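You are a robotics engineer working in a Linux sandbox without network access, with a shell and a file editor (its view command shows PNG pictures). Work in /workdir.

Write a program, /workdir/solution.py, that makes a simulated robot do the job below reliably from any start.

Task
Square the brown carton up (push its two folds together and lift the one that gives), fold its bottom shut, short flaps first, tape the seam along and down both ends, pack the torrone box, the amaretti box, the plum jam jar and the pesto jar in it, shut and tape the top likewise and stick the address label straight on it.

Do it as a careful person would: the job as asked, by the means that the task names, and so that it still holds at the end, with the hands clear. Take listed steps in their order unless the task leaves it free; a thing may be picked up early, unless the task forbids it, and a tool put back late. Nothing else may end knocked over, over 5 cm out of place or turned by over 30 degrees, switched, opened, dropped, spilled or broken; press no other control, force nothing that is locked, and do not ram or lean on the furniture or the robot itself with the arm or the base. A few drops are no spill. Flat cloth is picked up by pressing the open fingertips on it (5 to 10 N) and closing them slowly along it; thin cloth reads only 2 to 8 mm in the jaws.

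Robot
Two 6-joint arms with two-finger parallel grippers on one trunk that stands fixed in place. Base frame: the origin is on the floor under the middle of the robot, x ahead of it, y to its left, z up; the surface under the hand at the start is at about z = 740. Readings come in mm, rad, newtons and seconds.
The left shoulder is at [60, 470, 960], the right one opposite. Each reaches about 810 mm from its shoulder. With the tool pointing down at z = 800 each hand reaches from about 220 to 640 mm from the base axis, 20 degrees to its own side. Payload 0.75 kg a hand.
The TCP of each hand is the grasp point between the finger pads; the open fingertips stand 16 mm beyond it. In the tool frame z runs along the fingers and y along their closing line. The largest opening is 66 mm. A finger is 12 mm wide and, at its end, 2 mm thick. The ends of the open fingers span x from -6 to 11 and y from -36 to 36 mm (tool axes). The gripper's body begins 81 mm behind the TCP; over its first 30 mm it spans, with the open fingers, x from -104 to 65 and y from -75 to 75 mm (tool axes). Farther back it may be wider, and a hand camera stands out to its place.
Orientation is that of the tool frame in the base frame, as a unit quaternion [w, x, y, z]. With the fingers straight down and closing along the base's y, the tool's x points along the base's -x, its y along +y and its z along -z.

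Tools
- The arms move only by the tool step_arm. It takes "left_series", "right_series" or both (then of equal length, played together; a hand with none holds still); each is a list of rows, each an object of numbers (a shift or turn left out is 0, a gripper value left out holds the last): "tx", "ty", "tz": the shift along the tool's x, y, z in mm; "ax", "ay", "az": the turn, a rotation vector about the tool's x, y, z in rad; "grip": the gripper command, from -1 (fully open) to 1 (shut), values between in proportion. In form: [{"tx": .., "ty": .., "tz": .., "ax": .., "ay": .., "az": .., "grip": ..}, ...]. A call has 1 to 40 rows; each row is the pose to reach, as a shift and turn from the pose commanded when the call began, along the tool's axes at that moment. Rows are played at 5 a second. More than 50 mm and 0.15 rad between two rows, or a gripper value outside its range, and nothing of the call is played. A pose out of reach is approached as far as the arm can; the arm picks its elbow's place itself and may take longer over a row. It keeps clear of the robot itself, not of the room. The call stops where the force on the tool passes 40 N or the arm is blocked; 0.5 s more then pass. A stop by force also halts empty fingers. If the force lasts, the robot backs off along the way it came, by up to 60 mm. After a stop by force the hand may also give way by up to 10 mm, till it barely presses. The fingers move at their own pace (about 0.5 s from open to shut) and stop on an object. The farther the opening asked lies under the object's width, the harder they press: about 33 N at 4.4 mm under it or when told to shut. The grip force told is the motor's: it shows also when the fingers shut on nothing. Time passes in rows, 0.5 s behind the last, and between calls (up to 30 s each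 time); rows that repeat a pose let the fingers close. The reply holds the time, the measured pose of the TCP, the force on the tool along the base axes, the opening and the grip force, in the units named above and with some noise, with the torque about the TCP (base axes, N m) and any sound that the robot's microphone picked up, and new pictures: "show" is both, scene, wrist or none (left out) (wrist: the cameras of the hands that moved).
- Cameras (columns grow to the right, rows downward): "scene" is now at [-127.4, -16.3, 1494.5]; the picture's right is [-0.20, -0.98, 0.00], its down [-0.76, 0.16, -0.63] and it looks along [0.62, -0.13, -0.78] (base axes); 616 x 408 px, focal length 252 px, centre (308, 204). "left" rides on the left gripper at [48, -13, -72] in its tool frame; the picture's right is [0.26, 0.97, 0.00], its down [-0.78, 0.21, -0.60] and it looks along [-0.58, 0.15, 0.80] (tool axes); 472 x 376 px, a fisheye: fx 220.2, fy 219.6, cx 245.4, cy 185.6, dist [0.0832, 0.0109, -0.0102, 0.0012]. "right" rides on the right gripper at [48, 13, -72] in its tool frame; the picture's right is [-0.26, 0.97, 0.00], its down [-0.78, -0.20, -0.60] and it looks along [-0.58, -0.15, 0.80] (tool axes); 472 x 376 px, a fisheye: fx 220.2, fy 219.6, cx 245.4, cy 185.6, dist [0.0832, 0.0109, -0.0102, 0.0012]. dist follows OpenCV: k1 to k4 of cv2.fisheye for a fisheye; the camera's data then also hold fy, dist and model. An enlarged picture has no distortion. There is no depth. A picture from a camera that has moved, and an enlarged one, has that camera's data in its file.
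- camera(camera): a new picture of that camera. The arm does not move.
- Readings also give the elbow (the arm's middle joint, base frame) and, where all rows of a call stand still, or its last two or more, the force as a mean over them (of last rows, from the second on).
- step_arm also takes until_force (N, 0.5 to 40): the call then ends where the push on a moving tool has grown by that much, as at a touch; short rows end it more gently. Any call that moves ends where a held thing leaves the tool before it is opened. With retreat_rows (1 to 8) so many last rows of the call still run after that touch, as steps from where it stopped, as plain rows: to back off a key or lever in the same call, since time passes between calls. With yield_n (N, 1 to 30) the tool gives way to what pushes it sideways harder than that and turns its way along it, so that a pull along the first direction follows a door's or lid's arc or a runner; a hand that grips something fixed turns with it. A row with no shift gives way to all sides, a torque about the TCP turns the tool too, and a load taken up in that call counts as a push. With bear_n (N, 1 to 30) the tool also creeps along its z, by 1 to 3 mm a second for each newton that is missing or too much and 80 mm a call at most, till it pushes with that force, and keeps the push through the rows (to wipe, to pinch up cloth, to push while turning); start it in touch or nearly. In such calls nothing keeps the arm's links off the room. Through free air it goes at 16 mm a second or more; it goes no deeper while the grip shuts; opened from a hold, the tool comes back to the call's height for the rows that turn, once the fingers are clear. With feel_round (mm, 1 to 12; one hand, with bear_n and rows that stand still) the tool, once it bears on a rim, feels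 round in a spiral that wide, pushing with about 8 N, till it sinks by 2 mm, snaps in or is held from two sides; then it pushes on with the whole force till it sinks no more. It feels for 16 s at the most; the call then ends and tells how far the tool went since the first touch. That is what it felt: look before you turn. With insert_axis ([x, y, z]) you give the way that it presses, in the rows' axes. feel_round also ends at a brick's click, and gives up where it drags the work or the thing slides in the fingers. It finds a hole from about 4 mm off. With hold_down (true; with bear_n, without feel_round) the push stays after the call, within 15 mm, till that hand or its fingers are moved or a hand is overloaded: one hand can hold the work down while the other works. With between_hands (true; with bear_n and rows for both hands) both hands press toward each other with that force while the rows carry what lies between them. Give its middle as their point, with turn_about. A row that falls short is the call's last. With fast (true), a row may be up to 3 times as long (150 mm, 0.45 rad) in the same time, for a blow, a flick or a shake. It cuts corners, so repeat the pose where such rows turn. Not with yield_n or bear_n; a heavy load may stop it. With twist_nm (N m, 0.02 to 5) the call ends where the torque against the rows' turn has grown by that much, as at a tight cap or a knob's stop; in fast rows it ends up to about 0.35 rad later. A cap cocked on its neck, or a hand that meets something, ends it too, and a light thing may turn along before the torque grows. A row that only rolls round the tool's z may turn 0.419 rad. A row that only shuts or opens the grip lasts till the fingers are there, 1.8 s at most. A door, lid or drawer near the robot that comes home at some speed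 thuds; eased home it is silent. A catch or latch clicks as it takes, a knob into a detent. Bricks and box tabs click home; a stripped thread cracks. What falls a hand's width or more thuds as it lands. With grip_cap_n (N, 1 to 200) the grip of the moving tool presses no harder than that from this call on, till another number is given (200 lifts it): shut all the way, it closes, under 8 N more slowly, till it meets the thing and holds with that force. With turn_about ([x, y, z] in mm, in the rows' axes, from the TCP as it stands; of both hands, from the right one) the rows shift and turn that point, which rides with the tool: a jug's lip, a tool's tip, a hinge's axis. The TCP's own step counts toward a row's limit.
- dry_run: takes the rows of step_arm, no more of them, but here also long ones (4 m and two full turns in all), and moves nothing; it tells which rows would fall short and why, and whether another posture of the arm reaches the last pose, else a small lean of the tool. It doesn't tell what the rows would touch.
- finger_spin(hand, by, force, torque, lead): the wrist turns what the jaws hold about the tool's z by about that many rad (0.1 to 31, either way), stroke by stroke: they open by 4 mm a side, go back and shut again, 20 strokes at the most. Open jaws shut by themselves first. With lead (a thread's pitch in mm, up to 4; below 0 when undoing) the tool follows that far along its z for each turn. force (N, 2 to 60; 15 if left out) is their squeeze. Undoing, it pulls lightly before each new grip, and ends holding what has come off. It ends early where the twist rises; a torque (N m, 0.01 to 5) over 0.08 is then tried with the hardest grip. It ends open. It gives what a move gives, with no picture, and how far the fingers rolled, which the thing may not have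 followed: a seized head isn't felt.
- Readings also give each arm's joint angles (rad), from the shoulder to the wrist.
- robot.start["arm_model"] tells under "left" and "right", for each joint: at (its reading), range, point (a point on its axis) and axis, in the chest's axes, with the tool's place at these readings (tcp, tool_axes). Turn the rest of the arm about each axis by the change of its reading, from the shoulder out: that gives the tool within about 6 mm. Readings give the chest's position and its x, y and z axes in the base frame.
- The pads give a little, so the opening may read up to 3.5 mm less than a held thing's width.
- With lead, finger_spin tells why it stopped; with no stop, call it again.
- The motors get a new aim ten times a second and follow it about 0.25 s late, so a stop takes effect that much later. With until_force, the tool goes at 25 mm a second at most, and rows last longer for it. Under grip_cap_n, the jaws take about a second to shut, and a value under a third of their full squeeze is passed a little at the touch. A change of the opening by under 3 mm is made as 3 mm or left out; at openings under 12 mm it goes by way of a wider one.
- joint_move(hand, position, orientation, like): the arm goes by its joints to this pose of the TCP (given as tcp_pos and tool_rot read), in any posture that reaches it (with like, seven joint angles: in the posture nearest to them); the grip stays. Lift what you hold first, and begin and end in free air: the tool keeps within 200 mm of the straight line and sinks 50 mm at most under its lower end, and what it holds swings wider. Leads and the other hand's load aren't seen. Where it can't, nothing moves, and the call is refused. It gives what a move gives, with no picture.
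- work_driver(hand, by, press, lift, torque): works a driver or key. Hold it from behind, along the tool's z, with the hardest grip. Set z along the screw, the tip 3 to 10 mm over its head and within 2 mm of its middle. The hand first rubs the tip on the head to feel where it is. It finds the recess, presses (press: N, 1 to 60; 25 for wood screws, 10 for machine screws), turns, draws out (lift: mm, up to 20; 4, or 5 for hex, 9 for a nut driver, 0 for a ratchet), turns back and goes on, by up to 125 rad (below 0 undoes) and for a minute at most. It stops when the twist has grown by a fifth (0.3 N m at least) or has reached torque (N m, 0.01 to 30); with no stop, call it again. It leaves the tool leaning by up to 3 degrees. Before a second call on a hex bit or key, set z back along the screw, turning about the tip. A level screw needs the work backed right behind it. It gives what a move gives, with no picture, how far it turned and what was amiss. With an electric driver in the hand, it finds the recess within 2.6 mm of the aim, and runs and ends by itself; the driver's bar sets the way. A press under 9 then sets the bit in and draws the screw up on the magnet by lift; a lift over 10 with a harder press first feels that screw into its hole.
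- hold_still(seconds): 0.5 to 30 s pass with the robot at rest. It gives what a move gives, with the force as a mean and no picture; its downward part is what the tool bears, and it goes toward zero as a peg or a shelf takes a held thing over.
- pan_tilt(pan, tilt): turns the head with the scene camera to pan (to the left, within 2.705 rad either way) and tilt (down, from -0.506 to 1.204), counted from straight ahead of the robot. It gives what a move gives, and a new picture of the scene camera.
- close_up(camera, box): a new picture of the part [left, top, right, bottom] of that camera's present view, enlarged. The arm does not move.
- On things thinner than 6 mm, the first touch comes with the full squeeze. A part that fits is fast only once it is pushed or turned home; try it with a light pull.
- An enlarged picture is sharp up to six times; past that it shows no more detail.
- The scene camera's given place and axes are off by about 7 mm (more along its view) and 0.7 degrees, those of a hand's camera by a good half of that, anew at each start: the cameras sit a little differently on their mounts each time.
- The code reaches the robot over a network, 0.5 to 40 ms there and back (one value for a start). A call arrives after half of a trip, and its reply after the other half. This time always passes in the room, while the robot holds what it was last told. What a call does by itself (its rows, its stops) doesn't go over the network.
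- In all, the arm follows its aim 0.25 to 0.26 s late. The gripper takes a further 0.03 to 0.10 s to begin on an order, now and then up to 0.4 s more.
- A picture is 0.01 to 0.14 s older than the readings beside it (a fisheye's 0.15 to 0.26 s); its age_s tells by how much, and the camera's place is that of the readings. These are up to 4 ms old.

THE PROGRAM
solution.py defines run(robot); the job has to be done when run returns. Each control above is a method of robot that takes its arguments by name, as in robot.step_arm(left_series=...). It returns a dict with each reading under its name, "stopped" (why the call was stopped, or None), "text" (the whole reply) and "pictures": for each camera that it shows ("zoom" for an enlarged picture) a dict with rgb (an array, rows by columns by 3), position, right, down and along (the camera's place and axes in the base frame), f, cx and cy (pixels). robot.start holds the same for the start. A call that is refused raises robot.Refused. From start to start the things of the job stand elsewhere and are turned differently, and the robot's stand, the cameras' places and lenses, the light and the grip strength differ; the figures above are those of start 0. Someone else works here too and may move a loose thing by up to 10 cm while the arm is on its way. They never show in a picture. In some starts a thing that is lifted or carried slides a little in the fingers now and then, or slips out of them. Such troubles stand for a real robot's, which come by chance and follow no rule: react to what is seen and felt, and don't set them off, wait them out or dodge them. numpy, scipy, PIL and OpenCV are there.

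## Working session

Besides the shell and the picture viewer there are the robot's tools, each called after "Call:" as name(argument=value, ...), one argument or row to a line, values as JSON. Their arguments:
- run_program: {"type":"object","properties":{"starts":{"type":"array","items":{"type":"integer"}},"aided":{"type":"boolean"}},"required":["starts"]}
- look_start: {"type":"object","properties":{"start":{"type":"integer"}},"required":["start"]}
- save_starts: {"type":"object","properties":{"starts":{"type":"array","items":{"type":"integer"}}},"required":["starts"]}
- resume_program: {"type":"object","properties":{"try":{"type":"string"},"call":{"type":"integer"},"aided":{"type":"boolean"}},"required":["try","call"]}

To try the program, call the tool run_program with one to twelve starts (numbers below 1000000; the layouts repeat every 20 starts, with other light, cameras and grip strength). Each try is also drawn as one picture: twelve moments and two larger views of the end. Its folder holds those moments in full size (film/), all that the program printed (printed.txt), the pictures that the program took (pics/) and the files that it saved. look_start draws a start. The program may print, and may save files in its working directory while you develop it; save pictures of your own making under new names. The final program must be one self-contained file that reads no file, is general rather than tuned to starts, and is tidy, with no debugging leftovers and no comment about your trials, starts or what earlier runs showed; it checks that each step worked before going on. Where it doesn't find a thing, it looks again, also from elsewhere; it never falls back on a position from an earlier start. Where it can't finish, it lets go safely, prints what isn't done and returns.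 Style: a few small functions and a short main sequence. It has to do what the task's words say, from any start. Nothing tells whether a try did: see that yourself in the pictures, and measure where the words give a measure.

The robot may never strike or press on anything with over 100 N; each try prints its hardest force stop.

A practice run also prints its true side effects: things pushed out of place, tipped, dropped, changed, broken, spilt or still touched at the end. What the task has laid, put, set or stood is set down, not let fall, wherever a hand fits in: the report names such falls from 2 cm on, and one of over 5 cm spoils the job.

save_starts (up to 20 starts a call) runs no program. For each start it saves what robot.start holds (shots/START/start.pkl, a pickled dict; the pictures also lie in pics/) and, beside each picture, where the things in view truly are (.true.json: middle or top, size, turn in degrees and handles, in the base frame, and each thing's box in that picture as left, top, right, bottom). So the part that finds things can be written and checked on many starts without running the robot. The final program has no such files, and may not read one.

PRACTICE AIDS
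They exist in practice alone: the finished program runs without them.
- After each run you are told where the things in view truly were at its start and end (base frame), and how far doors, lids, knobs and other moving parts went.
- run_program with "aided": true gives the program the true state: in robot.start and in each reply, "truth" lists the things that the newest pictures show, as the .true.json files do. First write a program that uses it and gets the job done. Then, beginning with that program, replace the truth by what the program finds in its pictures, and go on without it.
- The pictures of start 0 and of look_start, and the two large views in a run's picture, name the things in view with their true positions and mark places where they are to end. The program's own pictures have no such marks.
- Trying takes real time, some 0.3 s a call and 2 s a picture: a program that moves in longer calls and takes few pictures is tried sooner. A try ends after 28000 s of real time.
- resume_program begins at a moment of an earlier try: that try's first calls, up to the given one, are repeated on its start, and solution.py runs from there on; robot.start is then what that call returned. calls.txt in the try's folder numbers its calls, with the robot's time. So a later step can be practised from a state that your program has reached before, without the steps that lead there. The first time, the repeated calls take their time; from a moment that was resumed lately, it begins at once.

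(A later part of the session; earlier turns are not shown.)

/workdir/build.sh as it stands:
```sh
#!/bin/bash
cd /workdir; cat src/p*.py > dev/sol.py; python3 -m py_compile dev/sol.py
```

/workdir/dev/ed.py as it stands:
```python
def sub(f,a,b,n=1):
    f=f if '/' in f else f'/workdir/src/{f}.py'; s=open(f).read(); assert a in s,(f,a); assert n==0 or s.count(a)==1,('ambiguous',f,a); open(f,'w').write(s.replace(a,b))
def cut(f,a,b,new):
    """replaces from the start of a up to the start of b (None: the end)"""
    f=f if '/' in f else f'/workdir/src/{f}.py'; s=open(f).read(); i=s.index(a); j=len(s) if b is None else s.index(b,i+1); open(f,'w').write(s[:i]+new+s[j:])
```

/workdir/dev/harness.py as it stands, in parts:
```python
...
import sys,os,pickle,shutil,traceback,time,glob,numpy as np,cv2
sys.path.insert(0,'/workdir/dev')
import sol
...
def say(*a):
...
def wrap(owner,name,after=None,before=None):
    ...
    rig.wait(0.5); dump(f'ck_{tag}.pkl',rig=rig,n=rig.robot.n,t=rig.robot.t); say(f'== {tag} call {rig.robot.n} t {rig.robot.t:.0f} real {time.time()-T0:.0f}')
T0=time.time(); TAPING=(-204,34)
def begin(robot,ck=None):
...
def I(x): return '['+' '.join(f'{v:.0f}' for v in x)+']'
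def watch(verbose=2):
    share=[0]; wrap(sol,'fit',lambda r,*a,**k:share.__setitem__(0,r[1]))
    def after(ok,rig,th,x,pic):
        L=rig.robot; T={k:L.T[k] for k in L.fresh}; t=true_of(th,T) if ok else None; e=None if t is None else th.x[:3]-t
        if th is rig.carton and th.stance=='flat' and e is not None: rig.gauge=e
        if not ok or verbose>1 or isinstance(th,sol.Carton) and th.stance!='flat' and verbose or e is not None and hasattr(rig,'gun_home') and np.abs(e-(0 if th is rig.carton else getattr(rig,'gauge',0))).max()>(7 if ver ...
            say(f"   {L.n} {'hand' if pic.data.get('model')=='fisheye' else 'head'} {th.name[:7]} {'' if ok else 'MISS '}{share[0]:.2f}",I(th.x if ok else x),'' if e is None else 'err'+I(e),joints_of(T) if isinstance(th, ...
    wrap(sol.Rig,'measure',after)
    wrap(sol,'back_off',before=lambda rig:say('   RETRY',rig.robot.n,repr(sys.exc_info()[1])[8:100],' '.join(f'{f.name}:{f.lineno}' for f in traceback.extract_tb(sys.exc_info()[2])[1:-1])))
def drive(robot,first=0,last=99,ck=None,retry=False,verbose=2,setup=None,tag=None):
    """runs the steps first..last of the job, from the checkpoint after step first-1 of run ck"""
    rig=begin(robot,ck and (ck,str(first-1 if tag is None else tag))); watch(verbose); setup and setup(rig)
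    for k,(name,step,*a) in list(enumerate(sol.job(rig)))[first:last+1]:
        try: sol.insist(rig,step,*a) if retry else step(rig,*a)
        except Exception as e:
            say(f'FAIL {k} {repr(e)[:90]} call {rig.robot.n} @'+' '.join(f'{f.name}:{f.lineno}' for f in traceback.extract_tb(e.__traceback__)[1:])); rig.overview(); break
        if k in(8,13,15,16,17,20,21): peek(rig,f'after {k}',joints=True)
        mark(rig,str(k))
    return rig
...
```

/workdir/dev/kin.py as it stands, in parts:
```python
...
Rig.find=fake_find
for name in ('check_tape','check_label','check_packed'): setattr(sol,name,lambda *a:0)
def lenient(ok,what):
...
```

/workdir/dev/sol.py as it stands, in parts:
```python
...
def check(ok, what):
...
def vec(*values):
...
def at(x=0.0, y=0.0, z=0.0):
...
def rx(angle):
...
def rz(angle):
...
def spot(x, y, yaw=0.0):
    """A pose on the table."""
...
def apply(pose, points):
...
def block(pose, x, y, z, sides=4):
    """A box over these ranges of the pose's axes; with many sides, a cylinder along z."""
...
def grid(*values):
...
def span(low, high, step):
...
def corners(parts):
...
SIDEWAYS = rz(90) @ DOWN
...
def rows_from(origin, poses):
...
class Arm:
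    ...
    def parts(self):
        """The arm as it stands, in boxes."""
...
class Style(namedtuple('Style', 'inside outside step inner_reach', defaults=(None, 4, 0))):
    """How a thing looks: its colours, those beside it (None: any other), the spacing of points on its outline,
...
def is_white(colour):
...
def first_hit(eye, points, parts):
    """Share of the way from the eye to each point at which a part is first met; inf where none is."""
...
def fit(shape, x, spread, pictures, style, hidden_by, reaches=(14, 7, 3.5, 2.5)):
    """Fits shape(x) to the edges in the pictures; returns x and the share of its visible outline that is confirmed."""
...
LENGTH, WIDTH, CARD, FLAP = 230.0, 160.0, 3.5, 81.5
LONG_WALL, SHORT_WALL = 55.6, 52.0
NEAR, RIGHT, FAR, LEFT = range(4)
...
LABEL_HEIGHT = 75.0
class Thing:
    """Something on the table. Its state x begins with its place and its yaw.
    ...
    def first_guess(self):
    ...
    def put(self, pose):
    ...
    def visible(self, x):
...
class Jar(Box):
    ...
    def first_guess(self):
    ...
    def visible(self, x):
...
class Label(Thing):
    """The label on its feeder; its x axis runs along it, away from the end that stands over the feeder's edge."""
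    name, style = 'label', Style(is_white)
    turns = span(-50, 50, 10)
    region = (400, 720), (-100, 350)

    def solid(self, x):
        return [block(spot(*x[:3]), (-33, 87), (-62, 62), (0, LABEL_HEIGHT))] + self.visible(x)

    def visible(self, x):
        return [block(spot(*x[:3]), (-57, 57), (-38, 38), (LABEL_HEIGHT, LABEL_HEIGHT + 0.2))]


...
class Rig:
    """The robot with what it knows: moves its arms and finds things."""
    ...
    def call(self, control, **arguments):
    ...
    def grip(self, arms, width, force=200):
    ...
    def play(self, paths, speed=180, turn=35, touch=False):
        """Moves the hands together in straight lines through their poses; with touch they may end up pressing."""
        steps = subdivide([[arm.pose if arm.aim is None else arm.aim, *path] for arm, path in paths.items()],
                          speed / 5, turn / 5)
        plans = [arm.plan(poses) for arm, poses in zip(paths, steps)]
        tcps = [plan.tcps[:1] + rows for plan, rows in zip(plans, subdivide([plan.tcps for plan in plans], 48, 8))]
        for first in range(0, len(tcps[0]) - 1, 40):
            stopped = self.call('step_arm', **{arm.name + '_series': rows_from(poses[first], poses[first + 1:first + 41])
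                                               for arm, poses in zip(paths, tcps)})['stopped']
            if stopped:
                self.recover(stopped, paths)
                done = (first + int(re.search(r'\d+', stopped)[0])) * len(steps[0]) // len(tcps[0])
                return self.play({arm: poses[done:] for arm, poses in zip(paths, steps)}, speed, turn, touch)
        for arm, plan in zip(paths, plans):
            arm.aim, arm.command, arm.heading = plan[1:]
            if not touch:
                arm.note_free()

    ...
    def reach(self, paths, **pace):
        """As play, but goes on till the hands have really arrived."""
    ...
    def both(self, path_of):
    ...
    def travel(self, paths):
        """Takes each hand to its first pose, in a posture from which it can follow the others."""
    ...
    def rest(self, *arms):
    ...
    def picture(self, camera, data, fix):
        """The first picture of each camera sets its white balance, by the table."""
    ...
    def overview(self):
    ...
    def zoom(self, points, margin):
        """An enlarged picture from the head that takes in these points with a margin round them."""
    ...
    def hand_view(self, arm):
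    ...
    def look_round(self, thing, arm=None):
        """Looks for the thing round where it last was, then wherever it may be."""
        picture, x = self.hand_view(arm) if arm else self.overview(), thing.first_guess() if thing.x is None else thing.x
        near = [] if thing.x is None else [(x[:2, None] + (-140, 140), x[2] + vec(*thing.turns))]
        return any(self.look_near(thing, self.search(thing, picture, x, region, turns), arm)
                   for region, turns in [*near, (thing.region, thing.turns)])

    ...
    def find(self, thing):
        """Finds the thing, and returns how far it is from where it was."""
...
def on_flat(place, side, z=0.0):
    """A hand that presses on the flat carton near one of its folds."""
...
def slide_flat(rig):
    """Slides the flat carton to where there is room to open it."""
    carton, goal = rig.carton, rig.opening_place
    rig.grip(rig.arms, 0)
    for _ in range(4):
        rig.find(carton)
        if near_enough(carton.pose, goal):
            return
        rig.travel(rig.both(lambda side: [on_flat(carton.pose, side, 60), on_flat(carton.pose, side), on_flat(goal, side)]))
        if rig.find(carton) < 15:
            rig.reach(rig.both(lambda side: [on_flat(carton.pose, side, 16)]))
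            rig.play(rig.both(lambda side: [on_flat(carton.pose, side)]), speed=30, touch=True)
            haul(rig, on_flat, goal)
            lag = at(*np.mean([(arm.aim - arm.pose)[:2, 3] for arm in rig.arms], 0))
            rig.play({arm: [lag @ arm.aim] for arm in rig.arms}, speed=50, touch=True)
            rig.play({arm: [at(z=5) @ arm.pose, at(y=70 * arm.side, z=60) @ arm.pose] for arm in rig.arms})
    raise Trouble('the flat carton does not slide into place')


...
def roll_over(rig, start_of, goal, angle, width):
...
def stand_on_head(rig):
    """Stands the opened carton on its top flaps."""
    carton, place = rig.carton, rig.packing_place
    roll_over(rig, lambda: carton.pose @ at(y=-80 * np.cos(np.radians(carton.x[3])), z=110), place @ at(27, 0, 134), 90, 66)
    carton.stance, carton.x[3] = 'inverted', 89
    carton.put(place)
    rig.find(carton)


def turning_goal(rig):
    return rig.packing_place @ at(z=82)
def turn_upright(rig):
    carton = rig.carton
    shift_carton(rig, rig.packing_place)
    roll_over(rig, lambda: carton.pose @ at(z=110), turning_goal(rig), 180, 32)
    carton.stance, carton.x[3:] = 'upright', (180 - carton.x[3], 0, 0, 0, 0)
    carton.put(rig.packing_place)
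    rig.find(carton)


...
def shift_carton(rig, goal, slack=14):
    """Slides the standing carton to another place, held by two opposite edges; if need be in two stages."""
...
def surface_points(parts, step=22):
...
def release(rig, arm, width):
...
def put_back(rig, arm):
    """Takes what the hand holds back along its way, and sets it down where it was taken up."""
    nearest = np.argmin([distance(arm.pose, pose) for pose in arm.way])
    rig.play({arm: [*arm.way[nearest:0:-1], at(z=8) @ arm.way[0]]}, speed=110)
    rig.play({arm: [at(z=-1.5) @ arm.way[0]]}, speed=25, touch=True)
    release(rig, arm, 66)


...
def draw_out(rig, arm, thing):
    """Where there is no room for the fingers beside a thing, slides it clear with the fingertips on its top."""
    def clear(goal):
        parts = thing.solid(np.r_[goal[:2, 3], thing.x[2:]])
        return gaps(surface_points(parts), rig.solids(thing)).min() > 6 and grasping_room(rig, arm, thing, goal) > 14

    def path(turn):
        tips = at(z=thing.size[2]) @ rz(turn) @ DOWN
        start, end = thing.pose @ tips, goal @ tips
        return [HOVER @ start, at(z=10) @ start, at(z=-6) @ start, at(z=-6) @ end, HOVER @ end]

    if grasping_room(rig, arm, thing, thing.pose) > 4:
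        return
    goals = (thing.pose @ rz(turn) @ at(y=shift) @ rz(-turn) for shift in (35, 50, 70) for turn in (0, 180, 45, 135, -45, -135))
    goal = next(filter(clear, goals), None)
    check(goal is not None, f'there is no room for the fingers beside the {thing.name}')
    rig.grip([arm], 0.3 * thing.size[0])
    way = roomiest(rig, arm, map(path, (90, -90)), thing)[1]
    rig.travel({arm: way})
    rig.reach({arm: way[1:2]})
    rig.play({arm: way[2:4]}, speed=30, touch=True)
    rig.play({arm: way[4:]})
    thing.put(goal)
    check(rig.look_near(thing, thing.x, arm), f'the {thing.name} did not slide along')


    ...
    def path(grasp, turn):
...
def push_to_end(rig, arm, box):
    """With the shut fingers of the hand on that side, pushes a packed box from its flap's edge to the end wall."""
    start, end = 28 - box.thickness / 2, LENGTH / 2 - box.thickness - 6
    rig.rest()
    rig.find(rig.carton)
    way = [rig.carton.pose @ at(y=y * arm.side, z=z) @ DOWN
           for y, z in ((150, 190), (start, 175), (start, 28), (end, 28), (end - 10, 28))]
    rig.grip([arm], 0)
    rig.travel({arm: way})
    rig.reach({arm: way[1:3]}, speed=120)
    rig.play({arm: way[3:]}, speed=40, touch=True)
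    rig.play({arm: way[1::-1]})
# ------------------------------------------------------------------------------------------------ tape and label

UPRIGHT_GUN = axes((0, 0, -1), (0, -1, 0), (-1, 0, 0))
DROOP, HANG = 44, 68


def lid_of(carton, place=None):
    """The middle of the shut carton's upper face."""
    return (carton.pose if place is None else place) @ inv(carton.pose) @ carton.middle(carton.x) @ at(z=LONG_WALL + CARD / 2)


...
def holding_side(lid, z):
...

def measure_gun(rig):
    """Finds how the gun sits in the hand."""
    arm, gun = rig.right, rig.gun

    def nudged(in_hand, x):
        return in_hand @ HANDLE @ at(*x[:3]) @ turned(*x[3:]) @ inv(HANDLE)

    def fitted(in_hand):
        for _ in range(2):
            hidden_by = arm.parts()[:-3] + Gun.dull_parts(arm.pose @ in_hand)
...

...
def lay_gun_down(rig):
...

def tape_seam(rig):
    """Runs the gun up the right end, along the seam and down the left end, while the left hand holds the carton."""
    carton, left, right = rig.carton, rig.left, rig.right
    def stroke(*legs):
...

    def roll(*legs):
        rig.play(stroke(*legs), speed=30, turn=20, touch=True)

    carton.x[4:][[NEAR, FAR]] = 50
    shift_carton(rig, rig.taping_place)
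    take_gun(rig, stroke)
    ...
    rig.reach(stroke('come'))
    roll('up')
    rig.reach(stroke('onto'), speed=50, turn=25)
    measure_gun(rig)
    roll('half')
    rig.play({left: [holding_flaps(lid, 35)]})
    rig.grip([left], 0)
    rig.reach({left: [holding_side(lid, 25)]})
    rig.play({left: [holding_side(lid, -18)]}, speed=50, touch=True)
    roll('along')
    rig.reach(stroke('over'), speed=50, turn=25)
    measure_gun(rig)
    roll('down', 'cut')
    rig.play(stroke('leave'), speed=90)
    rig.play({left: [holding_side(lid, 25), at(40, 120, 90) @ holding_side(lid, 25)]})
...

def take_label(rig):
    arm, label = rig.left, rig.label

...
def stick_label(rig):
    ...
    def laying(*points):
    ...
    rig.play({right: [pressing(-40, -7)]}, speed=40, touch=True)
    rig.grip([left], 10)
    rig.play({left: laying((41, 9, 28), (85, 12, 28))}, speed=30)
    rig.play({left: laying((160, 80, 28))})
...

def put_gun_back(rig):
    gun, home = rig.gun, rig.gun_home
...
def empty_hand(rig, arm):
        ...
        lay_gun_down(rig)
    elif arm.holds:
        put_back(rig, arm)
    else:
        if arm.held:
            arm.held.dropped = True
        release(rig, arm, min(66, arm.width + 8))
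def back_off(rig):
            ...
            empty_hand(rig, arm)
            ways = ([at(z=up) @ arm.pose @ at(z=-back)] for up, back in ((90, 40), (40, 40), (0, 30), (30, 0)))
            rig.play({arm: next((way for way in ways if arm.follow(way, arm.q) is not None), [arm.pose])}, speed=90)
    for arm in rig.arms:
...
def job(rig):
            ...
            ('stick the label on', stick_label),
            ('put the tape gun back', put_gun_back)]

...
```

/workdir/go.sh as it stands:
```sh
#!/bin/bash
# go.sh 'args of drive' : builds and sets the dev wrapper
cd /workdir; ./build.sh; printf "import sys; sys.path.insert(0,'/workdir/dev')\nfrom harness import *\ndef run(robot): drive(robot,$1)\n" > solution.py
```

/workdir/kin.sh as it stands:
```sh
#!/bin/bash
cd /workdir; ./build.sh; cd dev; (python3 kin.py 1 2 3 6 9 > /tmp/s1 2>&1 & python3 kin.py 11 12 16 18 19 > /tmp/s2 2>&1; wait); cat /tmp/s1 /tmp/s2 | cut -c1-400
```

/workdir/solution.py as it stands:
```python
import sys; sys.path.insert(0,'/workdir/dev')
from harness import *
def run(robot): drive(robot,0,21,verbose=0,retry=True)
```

```bash
cd /workdir && cat > /tmp/e1.py <<'EOF'
import sys; sys.path.insert(0,'/workdir/dev')
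from ed import *
sub('p4','''    name, style = 'label', Style(is_white)
    turns = span(-50, 50, 10)
    region = (400, 720), (-100, 350)

    def solid(self, x):
        return [block(spot(*x[:3]), (-33, 87), (-62, 62), (0, LABEL_HEIGHT))] + self.visible(x)
''','''    name, style = 'label', Style(is_white)
    turns = span(-50, 50, 10)
    region = (400, 720), (-100, 350)
    opening, thickness = 10, 0

    def solid(self, x):
        """The feeder, and a wide berth round the sticky end."""
        return [block(spot(*x[:3]), (-33, 87), (-62, 62), (0, LABEL_HEIGHT)),
                block(spot(*x[:3]), (-69, -33), (-50, 50), (LABEL_HEIGHT - 12, LABEL_HEIGHT + 12))]
''')
sub('p8','''    rig.play({arm: [at(z=-1.5) @ arm.way[0]]}, speed=25, touch=True)
    release(rig, arm, 66)
''','''    rig.play({arm: [at(z=-1.5) @ arm.way[0]]}, speed=25, touch=True)
    release(rig, arm, arm.held.opening)
''')
sub('p8','''    goals = (thing.pose @ rz(turn) @ at(y=shift) @ rz(-turn) for shift in (35, 50, 70) for turn in (0, 180, 45, 135, -45, -135))
''','''    goals = (thing.pose @ rz(turn) @ at(y=shift) @ rz(-turn)
             for shift, turn in grid((35, 50, 70), (0, 180, 45, 135, -45, -135)))
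''')
sub('p7','''    carton, place = rig.carton, rig.packing_place
    roll_over(rig, lambda: carton.pose @ at(y=-80 * np.cos(np.radians(carton.x[3])), z=110), place @ at(27, 0, 134), 90, 66)
    carton.stance, carton.x[3] = 'inverted', 89
    carton.put(place)
    rig.find(carton)
''','''    carton, place = rig.carton, rig.packing_place
    if carton.stance == 'lying':
        roll_over(rig, lambda: carton.pose @ at(y=-80 * np.cos(np.radians(carton.x[3])), z=110),
                  place @ at(27, 0, 134), 90, 66)
        carton.stance, carton.x[3] = 'inverted', 89
        carton.put(place)
    rig.find(carton)
''')
sub('p7','''    shift_carton(rig, rig.packing_place)
    roll_over(rig, lambda: carton.pose @ at(z=110), turning_goal(rig), 180, 32)
    carton.stance, carton.x[3:] = 'upright', (180 - carton.x[3], 0, 0, 0, 0)
    carton.put(rig.packing_place)
    rig.find(carton)
''','''    if carton.stance == 'inverted':
        shift_carton(rig, rig.packing_place)
        roll_over(rig, lambda: carton.pose @ at(z=110), turning_goal(rig), 180, 32)
        carton.stance, carton.x[3:] = 'upright', (180 - carton.x[3], 0, 0, 0, 0)
        carton.put(rig.packing_place)
    rig.find(carton)
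''')
sub('p7','''        rig.travel(rig.both(lambda side: [on_flat(carton.pose, side, 60), on_flat(carton.pose, side), on_flat(goal, side)]))
''','''        rig.travel(rig.both(lambda side: [on_flat(place, side, z)
                                          for place, z in ((carton.pose, 60), (carton.pose, 0), (goal, 0))]))
''')
sub('p9','''def lid_of(carton, place=None):
    """The middle of the shut carton's upper face."""
    return (carton.pose if place is None else place) @ inv(carton.pose) @ carton.middle(carton.x) @ at(z=LONG_WALL + CARD / 2)
''','''def lid_of(carton):
    """The middle of the shut carton's upper face."""
    return carton.middle(carton.x) @ at(z=LONG_WALL + CARD / 2)
''')
sub('p9','''def tape_seam(rig):
''','''def tape_contrast(rig, picture, face, along):
    """How much the middle of a face differs in colour from its sides, on a stretch of its y axis; 0 where hidden."""
    across = vec(-15, -11, -7, 7, 11, 15, -50, -43, -36, 36, 43, 50)
    points = apply(face, grid(across, along, [1]))
    colours = np.log(picture.colours(points[None])[0] + 6)
    colours[first_hit(picture.eye, points, rig.left.parts() + rig.right.parts()) < 1] = np.nan
    middle, sides = colours.reshape(2, 6, -1, 3).mean(1)
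    steps = np.abs(middle - sides).max(1)
    seen = np.isfinite(steps) & (apply(inv(face), picture.eye)[2] > 0)
    return np.median(steps[seen]) if seen.sum() > 2 else 0


def check_tape(rig):
    """Looks from the head and from the right hand whether there is tape all along the seam and down both ends."""
    carton, arm = rig.carton, rig.right
    carton.loose = [NEAR, FAR]
    rig.find(carton)
    check(min(carton.x[4:]) > 72, 'the taped flaps have sprung open')
    carton.x[4:] = 90
    lid = lid_of(carton)
    pictures = [rig.zoom(corners(carton.solid(carton.x)), 30)]
    rig.travel({arm: [lid @ at(0, -215, 40) @ rx(40) @ SIDEWAYS]})
    pictures.append(rig.hand_view(arm))
    rig.rest(arm)
    for half in (lid, lid @ rz(180)):
        for face, along, least in ((half, span(10, 100, 10), 0.035),
                                   (half @ at(y=LENGTH / 2 + CARD) @ rx(-90), span(18, 42, 4), 0.05)):
            contrast = max(tape_contrast(rig, picture, face, along) for picture in pictures)
            check(contrast > least, 'a stretch of the tape is missing')


def tape_seam(rig):
''')
sub('p9','''    carton.x[4:][[NEAR, FAR]] = 50
    shift_carton''','''    def roll_on_end(side, *legs):
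        """Presses equally hard wherever the end wall turns out to be, by how far the roller lags behind its aim."""
        way, inward = stroke(*legs)[right], -side * lid[:3, 1]
        rig.play({right: way[:1]}, speed=30, turn=20, touch=True)
        lag = inward @ ((right.aim - right.pose) @ rig.gun.in_hand)[:3, 3]
        deeper = at(*inward * np.clip(17 - lag, 0, 8))
        rig.play({right: [deeper @ pose for pose in way]}, speed=30, turn=20, touch=True)

    carton.loose = [NEAR, FAR]
    shift_carton''')
sub('p9',"    roll('up')\n","    roll_on_end(-1, 'up')\n")
sub('p9',"    roll('down', 'cut')\n","    roll_on_end(1, 'down', 'cut')\n")
sub('p9',"holding_side(lid, -18)","holding_side(lid, -21)")
sub('p9','''    def roll(*legs):
        rig.play(stroke(*legs), speed=30, turn=20, touch=True)

''','')
sub('p9',"    roll('half')\n","    rig.play(stroke('half'), speed=30, touch=True)\n")
sub('p9',"    roll('along')\n","    rig.play(stroke('along'), speed=30, touch=True)\n")
sub('p9','''    measure_gun(rig)
    lay_gun_down(rig)


def pinching''','''    measure_gun(rig)
    lay_gun_down(rig)
    check_tape(rig)


def pinching''')
sub('p9','''    rig.grip([arm], 0)
    rig.play({arm: way((0, 25), (-30, 160))}, speed=60)
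''','''    rig.grip([arm], 0)
    arm.held, arm.way = label, way((0, 0), (0, 25), (-30, 160))
    rig.play({arm: arm.way[1:]}, speed=60)


def on_feeder(rig):
    points = surface_points(rig.label.visible(rig.label.x), 6)
    return is_white(rig.zoom(points, 40).colours(points[None])).mean() > 0.3
''')
sub('p9','''    take_label(rig)
    rig.grip([right], 36)''','''    shift_carton(rig, rig.taping_place, 30)
    take_label(rig)
    rig.grip([right], 36)''')
sub('p9','''    rig.find(carton)
    rig.reach({left: laying((25, 75, 20))})''','''    check(not on_feeder(rig), 'the label stayed on its feeder')
    rig.find(carton)
    rig.reach({left: laying((25, 75, 20))})''')
sub('p9',"    rig.grip([left], 10)\n","    release(rig, left, rig.label.opening)\n")
sub('p9','''def put_gun_back(rig):''','''def check_label(rig):
    def label(x):
        return [block(lid_of(rig.carton) @ at(*x[:2]) @ rz(x[2]), (-38, 38), (-57, 57), (0, 0.2))]

    rig.find(rig.carton)
    x = vec(42, 0, 0)
    x, share = fit(label, x, Thing.spread, [rig.zoom(corners(label(x)), 50)], Style(is_white, is_card), [])
    check(share > 0.3 and abs(x[2]) < 6, 'the label does not lie straight on the carton')


def put_gun_back(rig):''')
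sub('p9','''    elif arm.holds:
        put_back(rig, arm)
''','''    elif arm.holds:
        if arm.held is rig.label:
            rig.travel({arm: arm.way[::-1]})
        put_back(rig, arm)
''')
sub('p9','''            ways = ([at(z=up) @ arm.pose @ at(z=-back)] for up, back in ((90, 40), (40, 40), (0, 30), (30, 0)))
''','''            ways = ([at(z=height) @ arm.pose @ at(z=-back) for height in (0, up)]
                    for up, back in ((90, 40), (40, 40), (0, 30), (30, 0)))
''')
sub('p9','''            ('put the tape gun back', put_gun_back)]''','''            ('see that it lies straight', check_label),
            ('put the tape gun back', put_gun_back)]''')
sub('p5','''            stopped = self.call('step_arm', **{arm.name + '_series': rows_from(poses[first], poses[first + 1:first + 41])
                                               for arm, poses in zip(paths, tcps)})['stopped']
''','''            rows = [rows_from(poses[first], poses[first + 1:first + 41]) for poses in tcps]
            stopped = self.call('step_arm', **{f'{arm.name}_series': own for arm, own in zip(paths, rows)})['stopped']
''')
sub('p5','''        picture, x = self.hand_view(arm) if arm else self.overview(), thing.first_guess() if thing.x is None else thing.x
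''','''        picture = self.hand_view(arm) if arm else self.overview()
        x = thing.first_guess() if thing.x is None else thing.x
''')
sub('/workdir/dev/kin.py',"for name in ('check_tape','check_label','check_packed'): setattr(sol,name,lambda *a:0)","for name in ('check_label','on_feeder'): setattr(sol,name,lambda *a:0)\nsol.tape_contrast=lambda *a:1; Rig.zoom=Rig.hand_view=lambda *a:0")
sub('/workdir/dev/harness.py',"    wrap(sol,'back_off',","    wrap(sol,'tape_contrast',lambda r,*a:CON.append(r))\n    f0=sol.check_tape\n    def ct(rig):\n        try: f0(rig)\n        finally: say('   tape',rig.robot.n,I(100*np.array(CON))); CON.clear()\n    sol.check_tape=ct; wrap(sol,'check_label',lambda r,rig:say('   label',*LAST[0])); wrap(sol,'fit',lambda r,*a,**k:LAST.__setitem__(0,r))\n    wrap(sol,'back_off',")
sub('/workdir/dev/harness.py',"T0=time.time();","CON=[]; LAST=[0]; T0=time.time();")
sub('/workdir/dev/harness.py',"if k in(8,13,15,16,17,20,21)","if k in(8,15,17,20,22)")
EOF
python3 /tmp/e1.py && ./build.sh && awk 'length>120{print FILENAME": "FNR": "length}' dev/sol.py; ./kin.sh
```

```text
dev/sol.py: 547: 121
dev/sol.py: 1438: 122
dev/sol.py: 1629: 121
1 sim 1014s 457 calls cpu 15s [2 r:tape g=-0@1532 l:label=4@1548 l:torron=-1@1532 l:plum j=-0@1532 l:pesto =-0@1532] [21 l:bend=8@1959]
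2 sim 1048s 477 calls cpu 17s [2 r:tape g=-5@1540 l:trunk=8@1531 l:label=3@1549 l:torron=-1@1532 l:amaret=-6@1603 l:plum j=-0@1532 l:pesto =-0@1532] [8 l:label=4@1401] [10 l:trunk=5@1453] [20 l:label=4@1401]
3 sim 1043s 475 calls cpu 15s [2 r:tape g=-0@1532 l:torron=-1@1532 l:amaret=-6@1603 l:plum j=-0@1532 l:pesto =-0@1532] [10 l:trunk=5@1453]
6 sim 1039s 473 calls cpu 16s [2 r:tape g=-0@1532 l:torron=-1@1532 l:amaret=-1@1532 l:plum j=-0@1532 l:pesto =-0@1532] [10 l:trunk=5@1453]
9 sim 1033s 470 calls cpu 15s [2 r:tape g=-0@1532 l:label=0@1549 l:torron=-1@1532 l:amaret=-1@1532 l:plum j=-0@1532 l:pesto =-0@1532] [10 l:trunk=5@1453]
11 sim 1047s 475 calls cpu 19s [2 r:tape g=-0@1532 l:trunk=8@1531 l:label=-1@1549 l:torron=-1@1532 l:amaret=-1@1532 l:plum j=-0@1532 l:pesto =-0@1532] [8 l:label=4@1401] [9 l:label=4@1191] [10 l:trunk=5@1453] [20 l:label=-1@1895] [21 l:trunk=0@1924]
12 sim 1030s 468 calls cpu 15s [2 r:tape g=-0@1532 l:bend=3@1540 l:label=3@1531 l:torron=-1@1532 l:amaret=-1@1532 l:plum j=-0@1532 l:pesto =-0@1532]
16 sim 1027s 468 calls cpu 15s [2 r:tape g=-0@1532 l:trunk=8@1531 l:torron=-1@1532 l:amaret=-1@1532 l:plum j=-0@1532 l:pesto =-0@1532] [10 l:trunk=5@1453]
18 sim 1052s 477 calls cpu 17s [2 r:tape g=-0@1532 l:label=3@1603 l:torron=-1@1532 l:amaret=-6@1603 l:plum j=-0@1532 l:pesto =-0@1532]
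19 sim 1045s 474 calls cpu 15s [2 r:tape g=-0@1532 l:label=6@1603 l:torron=-1@1532 l:amaret=-6@1603 l:plum j=-0@1532 l:pesto =-0@1532] [3 l:label=4@1220] [8 l:label=4@1401] [9 l:label=4@1404] [10 l:trunk=5@1453] [20 l:label=4@1401]
```

```bash
cd /workdir && ./go.sh "0,23,verbose=0,retry=True" && cat brief.sh says.sh
```

```text
#!/bin/bash
# brief.sh [run] : only troubles and the last step reached
cd /workdir/runs; N=${1:-$(ls | sort | tail -1 | cut -c1-3)}; for d in ${N}_*; do echo "# $d $(grep '^==' $d/say.txt | tail -1)"; grep -v '^==' $d/say.txt | grep "${2:-RETRY\|FAIL\|!!}" | cut -c1-${3:-170}; done
#!/bin/bash
# says.sh [run number] : logs of the newest (or given) run
cd /workdir/runs; N=${1:-$(ls | sort | tail -1 | cut -c1-3)}; for d in ${N}_*; do echo "# $d"; cut -c1-${2:-230} $d/say.txt; done
```

Call:
run_program(
  starts=[0,1,4,5,7,11,13,14,15,17,2,8],
  aided=true,
)

```text
start 0: the program ran to its end; ended at 1618 s after 1103 calls; force stops 0; side effects: none; picture: runs/088_start0/film.png
truly, at the start (base frame, mm): brown carton middle [357.0, -122.0, 742.0], turned -78.0 degrees; torrone box middle [370.0, 230.0, 755.0], turned 90.0 degrees; brown carton inside top [309.0, -133.0, 823.0], turned -78.0 degrees; amaretti box middle [451.0, 140.0, 758.0], turned 88.0 degrees; plum jam jar middle [285.0, 119.0, 770.0], turned -88.0 degrees; pesto jar middle [268.0, 240.0, 770.0], turned -101.0 degrees; address label middle [580.0, 196.0, 815.0], turned -70.0 degrees; brown carton left wall middle [350.0, -88.0, 748.0], turned to 2.0 degrees (shut 90.0, open 0.0); brown carton left bottom flap middle [260.0, -107.0, 748.0], turned to 0.0 degrees (shut 90.0, open 0.0); brown carton left top flap middle [440.0, -68.0, 748.0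], turned to 0.0 degrees (shut 90.0, open 0.0); brown carton front bottom flap middle [263.0, -143.0, 742.0], turned to 0.0 degrees (shut 90.0, open 0.0); brown carton front top flap middle [451.0, -101.0, 742.0], turned to 0.0 degrees (shut 90.0, open 0.0); brown carton back wall middle [392.0, -278.0, 751.0], turned to 178.0 degrees (shut 90.0, open 0.0); brown carton back bottom flap middle [297.0, -299.0, 751.0], turned to 0.0 degrees (shut 90.0, open 0.0); brown carton back top flap middle [486.0, -258.0, 751.0], turned to 0.0 degrees (shut 90.0, open 0.0); label feeder middle [604.0, 205.0, 777.0], turned -70.0 degrees
truly, at the end (base frame, mm): brown carton middle [410.0, -154.0, 797.0], turned -57.0 degrees; pesto jar middle [314.0, -224.0, 773.0], turned -67.0 degrees; address label middle [373.0, -179.0, 855.0], turned -147.0 degrees; brown carton right top flap middle [383.0, -266.0, 848.0], turned to 92.2 degrees (shut 90.0, open 0.0); brown carton right wall middle [407.0, -300.0, 797.0], turned to 87.7 degrees (shut 90.0, open 0.0); red tape gun middle [502.0, -446.0, 769.0], turned 15.0 degrees; brown carton back top flap middle [310.0, -227.0, 853.0], turned to 90.2 degrees (shut 90.0, open 0.0); brown carton front top flap middle [376.0, -177.0, 853.0], turned to 90.3 degrees (shut 90.0, open 0.0); brown carton back wall middle [276.0, -249.0, 797.0], turned to 92.3 degrees (shut 90.0, open 0.0); brown carton left top flap middle [303.0, -137.0, 849.0], turned to 90.0 degrees (shut 90.0, open 0.0); label feeder middle [604.0, 205.0, 777.0], turned -70.0 degrees
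truly, parts that move: brown carton left wall turns from 90 (shut) to 0 (open) degrees: 2 at the start, 2 to 135 on the way, 87.7 at the end; brown carton left bottom flap turns from 90 (shut) to 0 (open) degrees: 0 at the start, 0 to 165.2 on the way, 89.7 at the end; brown carton left top flap turns from 90 (shut) to 0 (open) degrees: 0 at the start, -108.8 to 143.7 on the way, 90 at the end; brown carton front bottom flap turns from 90 (shut) to 0 (open) degrees: 0 at the start, 0 to 90.5 on the way, 90 at the end; brown carton front top flap turns from 90 (shut) to 0 (open) degrees: 0 at the start, -105 to 90.3 on the way, 90.3 at the end; brown carton back wall turns from 90 (shut) to 0 (open) degrees: 178 at the start, 45 to 178 on the way, 92.3 at the end; brown carton back bottom flap turns from 90 (shut) to 0 (open) degrees: 0 at the start, 0 to 90.6 on the way, 90 at the end; brown carton back top flap turns from 90 (shut) to 0 (open) degrees: 0 at the start, -103.7 to 90.3 on the way, 90.2 at the end

start 1: the program ran to its end; ended at 987 s after 740 calls; force stops 0; side effects: none; picture: runs/088_start1/film.png
truly, at the start (base frame, mm): brown carton middle [468.0, -93.0, 742.0], turned -92.0 degrees; torrone box middle [485.0, 149.0, 755.0], turned 35.0 degrees; brown carton inside top [419.0, -91.0, 823.0], turned -92.0 degrees; amaretti box middle [477.0, 274.0, 758.0], turned -5.0 degrees; plum jam jar middle [339.0, 110.0, 770.0], turned -73.0 degrees; pesto jar middle [298.0, 189.0, 770.0], turned -90.0 degrees; address label middle [620.0, 188.0, 815.0], turned -74.0 degrees; brown carton left bottom flap middle [377.0, -54.0, 748.0], turned to 0.0 degrees (shut 90.0, open 0.0); brown carton front bottom flap middle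 [372.0, -89.0, 742.0], turned to 0.0 degrees (shut 90.0, open 0.0); brown carton back bottom flap middle [365.0, -248.0, 751.0], turned to 0.0 degrees (shut 90.0, open 0.0); brown carton left wall middle [470.0, -58.0, 748.0], turned to 2.0 degrees (shut 90.0, open 0.0); label feeder middle [645.0, 195.0, 777.0], turned -74.0 degrees; brown carton back wall middle [461.0, -253.0, 751.0], turned to 178.0 degrees (shut 90.0, open 0.0); brown carton left top flap middle [562.0, -62.0, 748.0], turned to 0.0 degrees (shut 90.0, open 0.0); brown carton front top flap middle [565.0, -97.0, 742.0], turned to 0.0 degrees (shut 90.0, open 0.0); brown carton back top flap middle [558.0, -257.0, 751.0], turned to 0.0 degrees (shut 90.0, open 0.0)
truly, at the end (base frame, mm): brown carton middle [437.0, 29.0, 797.0], turned -86.0 degrees; amaretti box middle [352.0, 102.0, 765.0], turned 4.0 degrees; plum jam jar middle [403.0, 17.0, 774.0], turned -69.0 degrees; pesto jar middle [323.0, 16.0, 774.0], turned -87.0 degrees; address label middle [620.0, 188.0, 815.0], turned -74.0 degrees; red tape gun middle [462.0, -582.0, 769.0], turned 18.0 degrees; brown carton left wall middle [347.0, 137.0, 797.0], turned to 87.6 degrees (shut 90.0, open 0.0); brown carton left top flap middle [352.0, 96.0, 851.0], turned to 87.3 degrees (shut 90.0, open 0.0); brown carton right wall middle [364.0, -96.0, 797.0], turned to 87.6 degrees (shut 90.0, open 0.0)
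truly, parts that move: brown carton left bottom flap turns from 90 (shut) to 0 (open) degrees: 0 at the start, 0 to 160.7 on the way, 89.8 at the end; brown carton front bottom flap turns from 90 (shut) to 0 (open) degrees: 0 at the start, -0.9 to 90.6 on the way, 90.1 at the end; brown carton back bottom flap turns from 90 (shut) to 0 (open) degrees: 0 at the start, -0.9 to 90.7 on the way, 90.1 at the end; brown carton left wall turns from 90 (shut) to 0 (open) degrees: 2 at the start, 2 to 135 on the way, 87.6 at the end; brown carton back wall turns from 90 (shut) to 0 (open) degrees: 178 at the start, 45 to 178 on the way, 92.4 at the end; brown carton left top flap turns from 90 (shut) to 0 (open) degrees: 0 at the start, -106.6 to 143.8 on the way, 87.3 at the end; brown carton front top flap turns from 90 (shut) to 0 (open) degrees: 0 at the start, -108.1 to 1.2 on the way, -64.3 at the end; brown carton back top flap turns from 90 (shut) to 0 (open) degrees: 0 at the start, -107.5 to 1.7 on the way, -64 at the end

start 4: the program ran to its end; ended at 1676 s after 1139 calls; force stops 0; side effects: none; picture: runs/088_start4/film.png
truly, at the start (base frame, mm): brown carton middle [345.0, -70.0, 742.0], turned -90.0 degrees; torrone box middle [310.0, 145.0, 755.0], turned -89.0 degrees; brown carton inside top [295.0, -70.0, 823.0], turned -90.0 degrees; amaretti box middle [393.0, 140.0, 758.0], turned -89.0 degrees; plum jam jar middle [227.0, 105.0, 770.0], turned -90.0 degrees; pesto jar middle [364.0, 256.0, 770.0], turned -9.0 degrees; address label middle [505.0, 140.0, 815.0], turned -90.0 degrees; brown carton left wall middle [345.0, -35.0, 748.0], turned to 2.0 degrees (shut 90.0, open 0.0); brown carton back wall middle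 [345.0, -230.0, 751.0], turned to 178.0 degrees (shut 90.0, open 0.0); brown carton front bottom flap middle [249.0, -70.0, 742.0], turned to 0.0 degrees (shut 90.0, open 0.0); brown carton left bottom flap middle [253.0, -35.0, 748.0], turned to 0.0 degrees (shut 90.0, open 0.0); brown carton back bottom flap middle [249.0, -230.0, 751.0], turned to 0.0 degrees (shut 90.0, open 0.0); brown carton front top flap middle [441.0, -70.0, 742.0], turned to 0.0 degrees (shut 90.0, open 0.0); brown carton left top flap middle [437.0, -35.0, 748.0], turned to 0.0 degrees (shut 90.0, open 0.0); brown carton back top flap middle [441.0, -230.0, 751.0], turned to 0.0 degrees (shut 90.0, open 0.0); label feeder middle [531.0, 140.0, 777.0], turned -90.0 degrees
truly, at the end (base frame, mm): brown carton middle [408.0, -157.0, 797.0], turned -58.0 degrees; pesto jar middle [309.0, -228.0, 773.0], turned -152.0 degrees; address label middle [505.0, 140.0, 815.0], turned -90.0 degrees; brown carton right top flap middle [379.0, -269.0, 848.0], turned to 92.3 degrees (shut 90.0, open 0.0); brown carton right wall middle [402.0, -302.0, 797.0], turned to 87.6 degrees (shut 90.0, open 0.0); brown carton back top flap middle [307.0, -228.0, 853.0], turned to 90.1 degrees (shut 90.0, open 0.0); red tape gun middle [523.0, -598.0, 769.0], turned 22.0 degrees; brown carton front top flap middle [373.0, -179.0, 853.0], turned to 90.3 degrees (shut 90.0, open 0.0); brown carton back wall middle [272.0, -249.0, 797.0], turned to 92.4 degrees (shut 90.0, open 0.0); brown carton left top flap middle [301.0, -138.0, 849.0], turned to 90.0 degrees (shut 90.0, open 0.0); label feeder middle [531.0, 140.0, 777.0], turned -90.0 degrees
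truly, parts that move: brown carton left wall turns from 90 (shut) to 0 (open) degrees: 2 at the start, 2 to 135 on the way, 87.6 at the end; brown carton back wall turns from 90 (shut) to 0 (open) degrees: 178 at the start, 45 to 178 on the way, 92.4 at the end; brown carton front bottom flap turns from 90 (shut) to 0 (open) degrees: 0 at the start, 0 to 90.5 on the way, 90 at the end; brown carton left bottom flap turns from 90 (shut) to 0 (open) degrees: 0 at the start, 0 to 162.2 on the way, 89.7 at the end; brown carton back bottom flap turns from 90 (shut) to 0 (open) degrees: 0 at the start, 0 to 90.6 on the way, 90 at the end; brown carton front top flap turns from 90 (shut) to 0 (open) degrees: 0 at the start, -106.1 to 90.3 on the way, 90.3 at the end; brown carton left top flap turns from 90 (shut) to 0 (open) degrees: 0 at the start, -108.9 to 143.7 on the way, 90 at the end; brown carton back top flap turns from 90 (shut) to 0 (open) degrees: 0 at the start, -103.6 to 90.3 on the way, 90.1 at the end

start 5: the program ran to its end; ended at 331 s after 297 calls; force stops 0; side effects: none; picture: runs/088_start5/film.png
truly, at the start (base frame, mm): brown carton middle [360.0, -98.0, 742.0], turned -73.0 degrees; torrone box middle [411.0, 310.0, 755.0], turned -157.0 degrees; brown carton inside top [312.0, -112.0, 823.0], turned -73.0 degrees; amaretti box middle [520.0, 127.0, 758.0], turned -88.0 degrees; plum jam jar middle [419.0, 104.0, 770.0], turned 80.0 degrees; pesto jar middle [322.0, 118.0, 770.0], turned 150.0 degrees; address label middle [607.0, 115.0, 815.0], turned -98.0 degrees; brown carton left bottom flap middle [261.0, -91.0, 748.0], turned to 0.0 degrees (shut 90.0, open 0.0); brown carton front bottom flap middle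 [267.0, -126.0, 742.0], turned to 0.0 degrees (shut 90.0, open 0.0); brown carton left wall middle [350.0, -64.0, 748.0], turned to 2.0 degrees (shut 90.0, open 0.0); brown carton left top flap middle [438.0, -38.0, 748.0], turned to 0.0 degrees (shut 90.0, open 0.0); brown carton back bottom flap middle [313.0, -279.0, 751.0], turned to 0.0 degrees (shut 90.0, open 0.0); brown carton back wall middle [405.0, -251.0, 751.0], turned to 178.0 degrees (shut 90.0, open 0.0); label feeder middle [632.0, 112.0, 777.0], turned -98.0 degrees; brown carton front top flap middle [452.0, -71.0, 742.0], turned to 0.0 degrees (shut 90.0, open 0.0); brown carton back top flap middle [498.0, -224.0, 751.0], turned to 0.0 degrees (shut 90.0, open 0.0)
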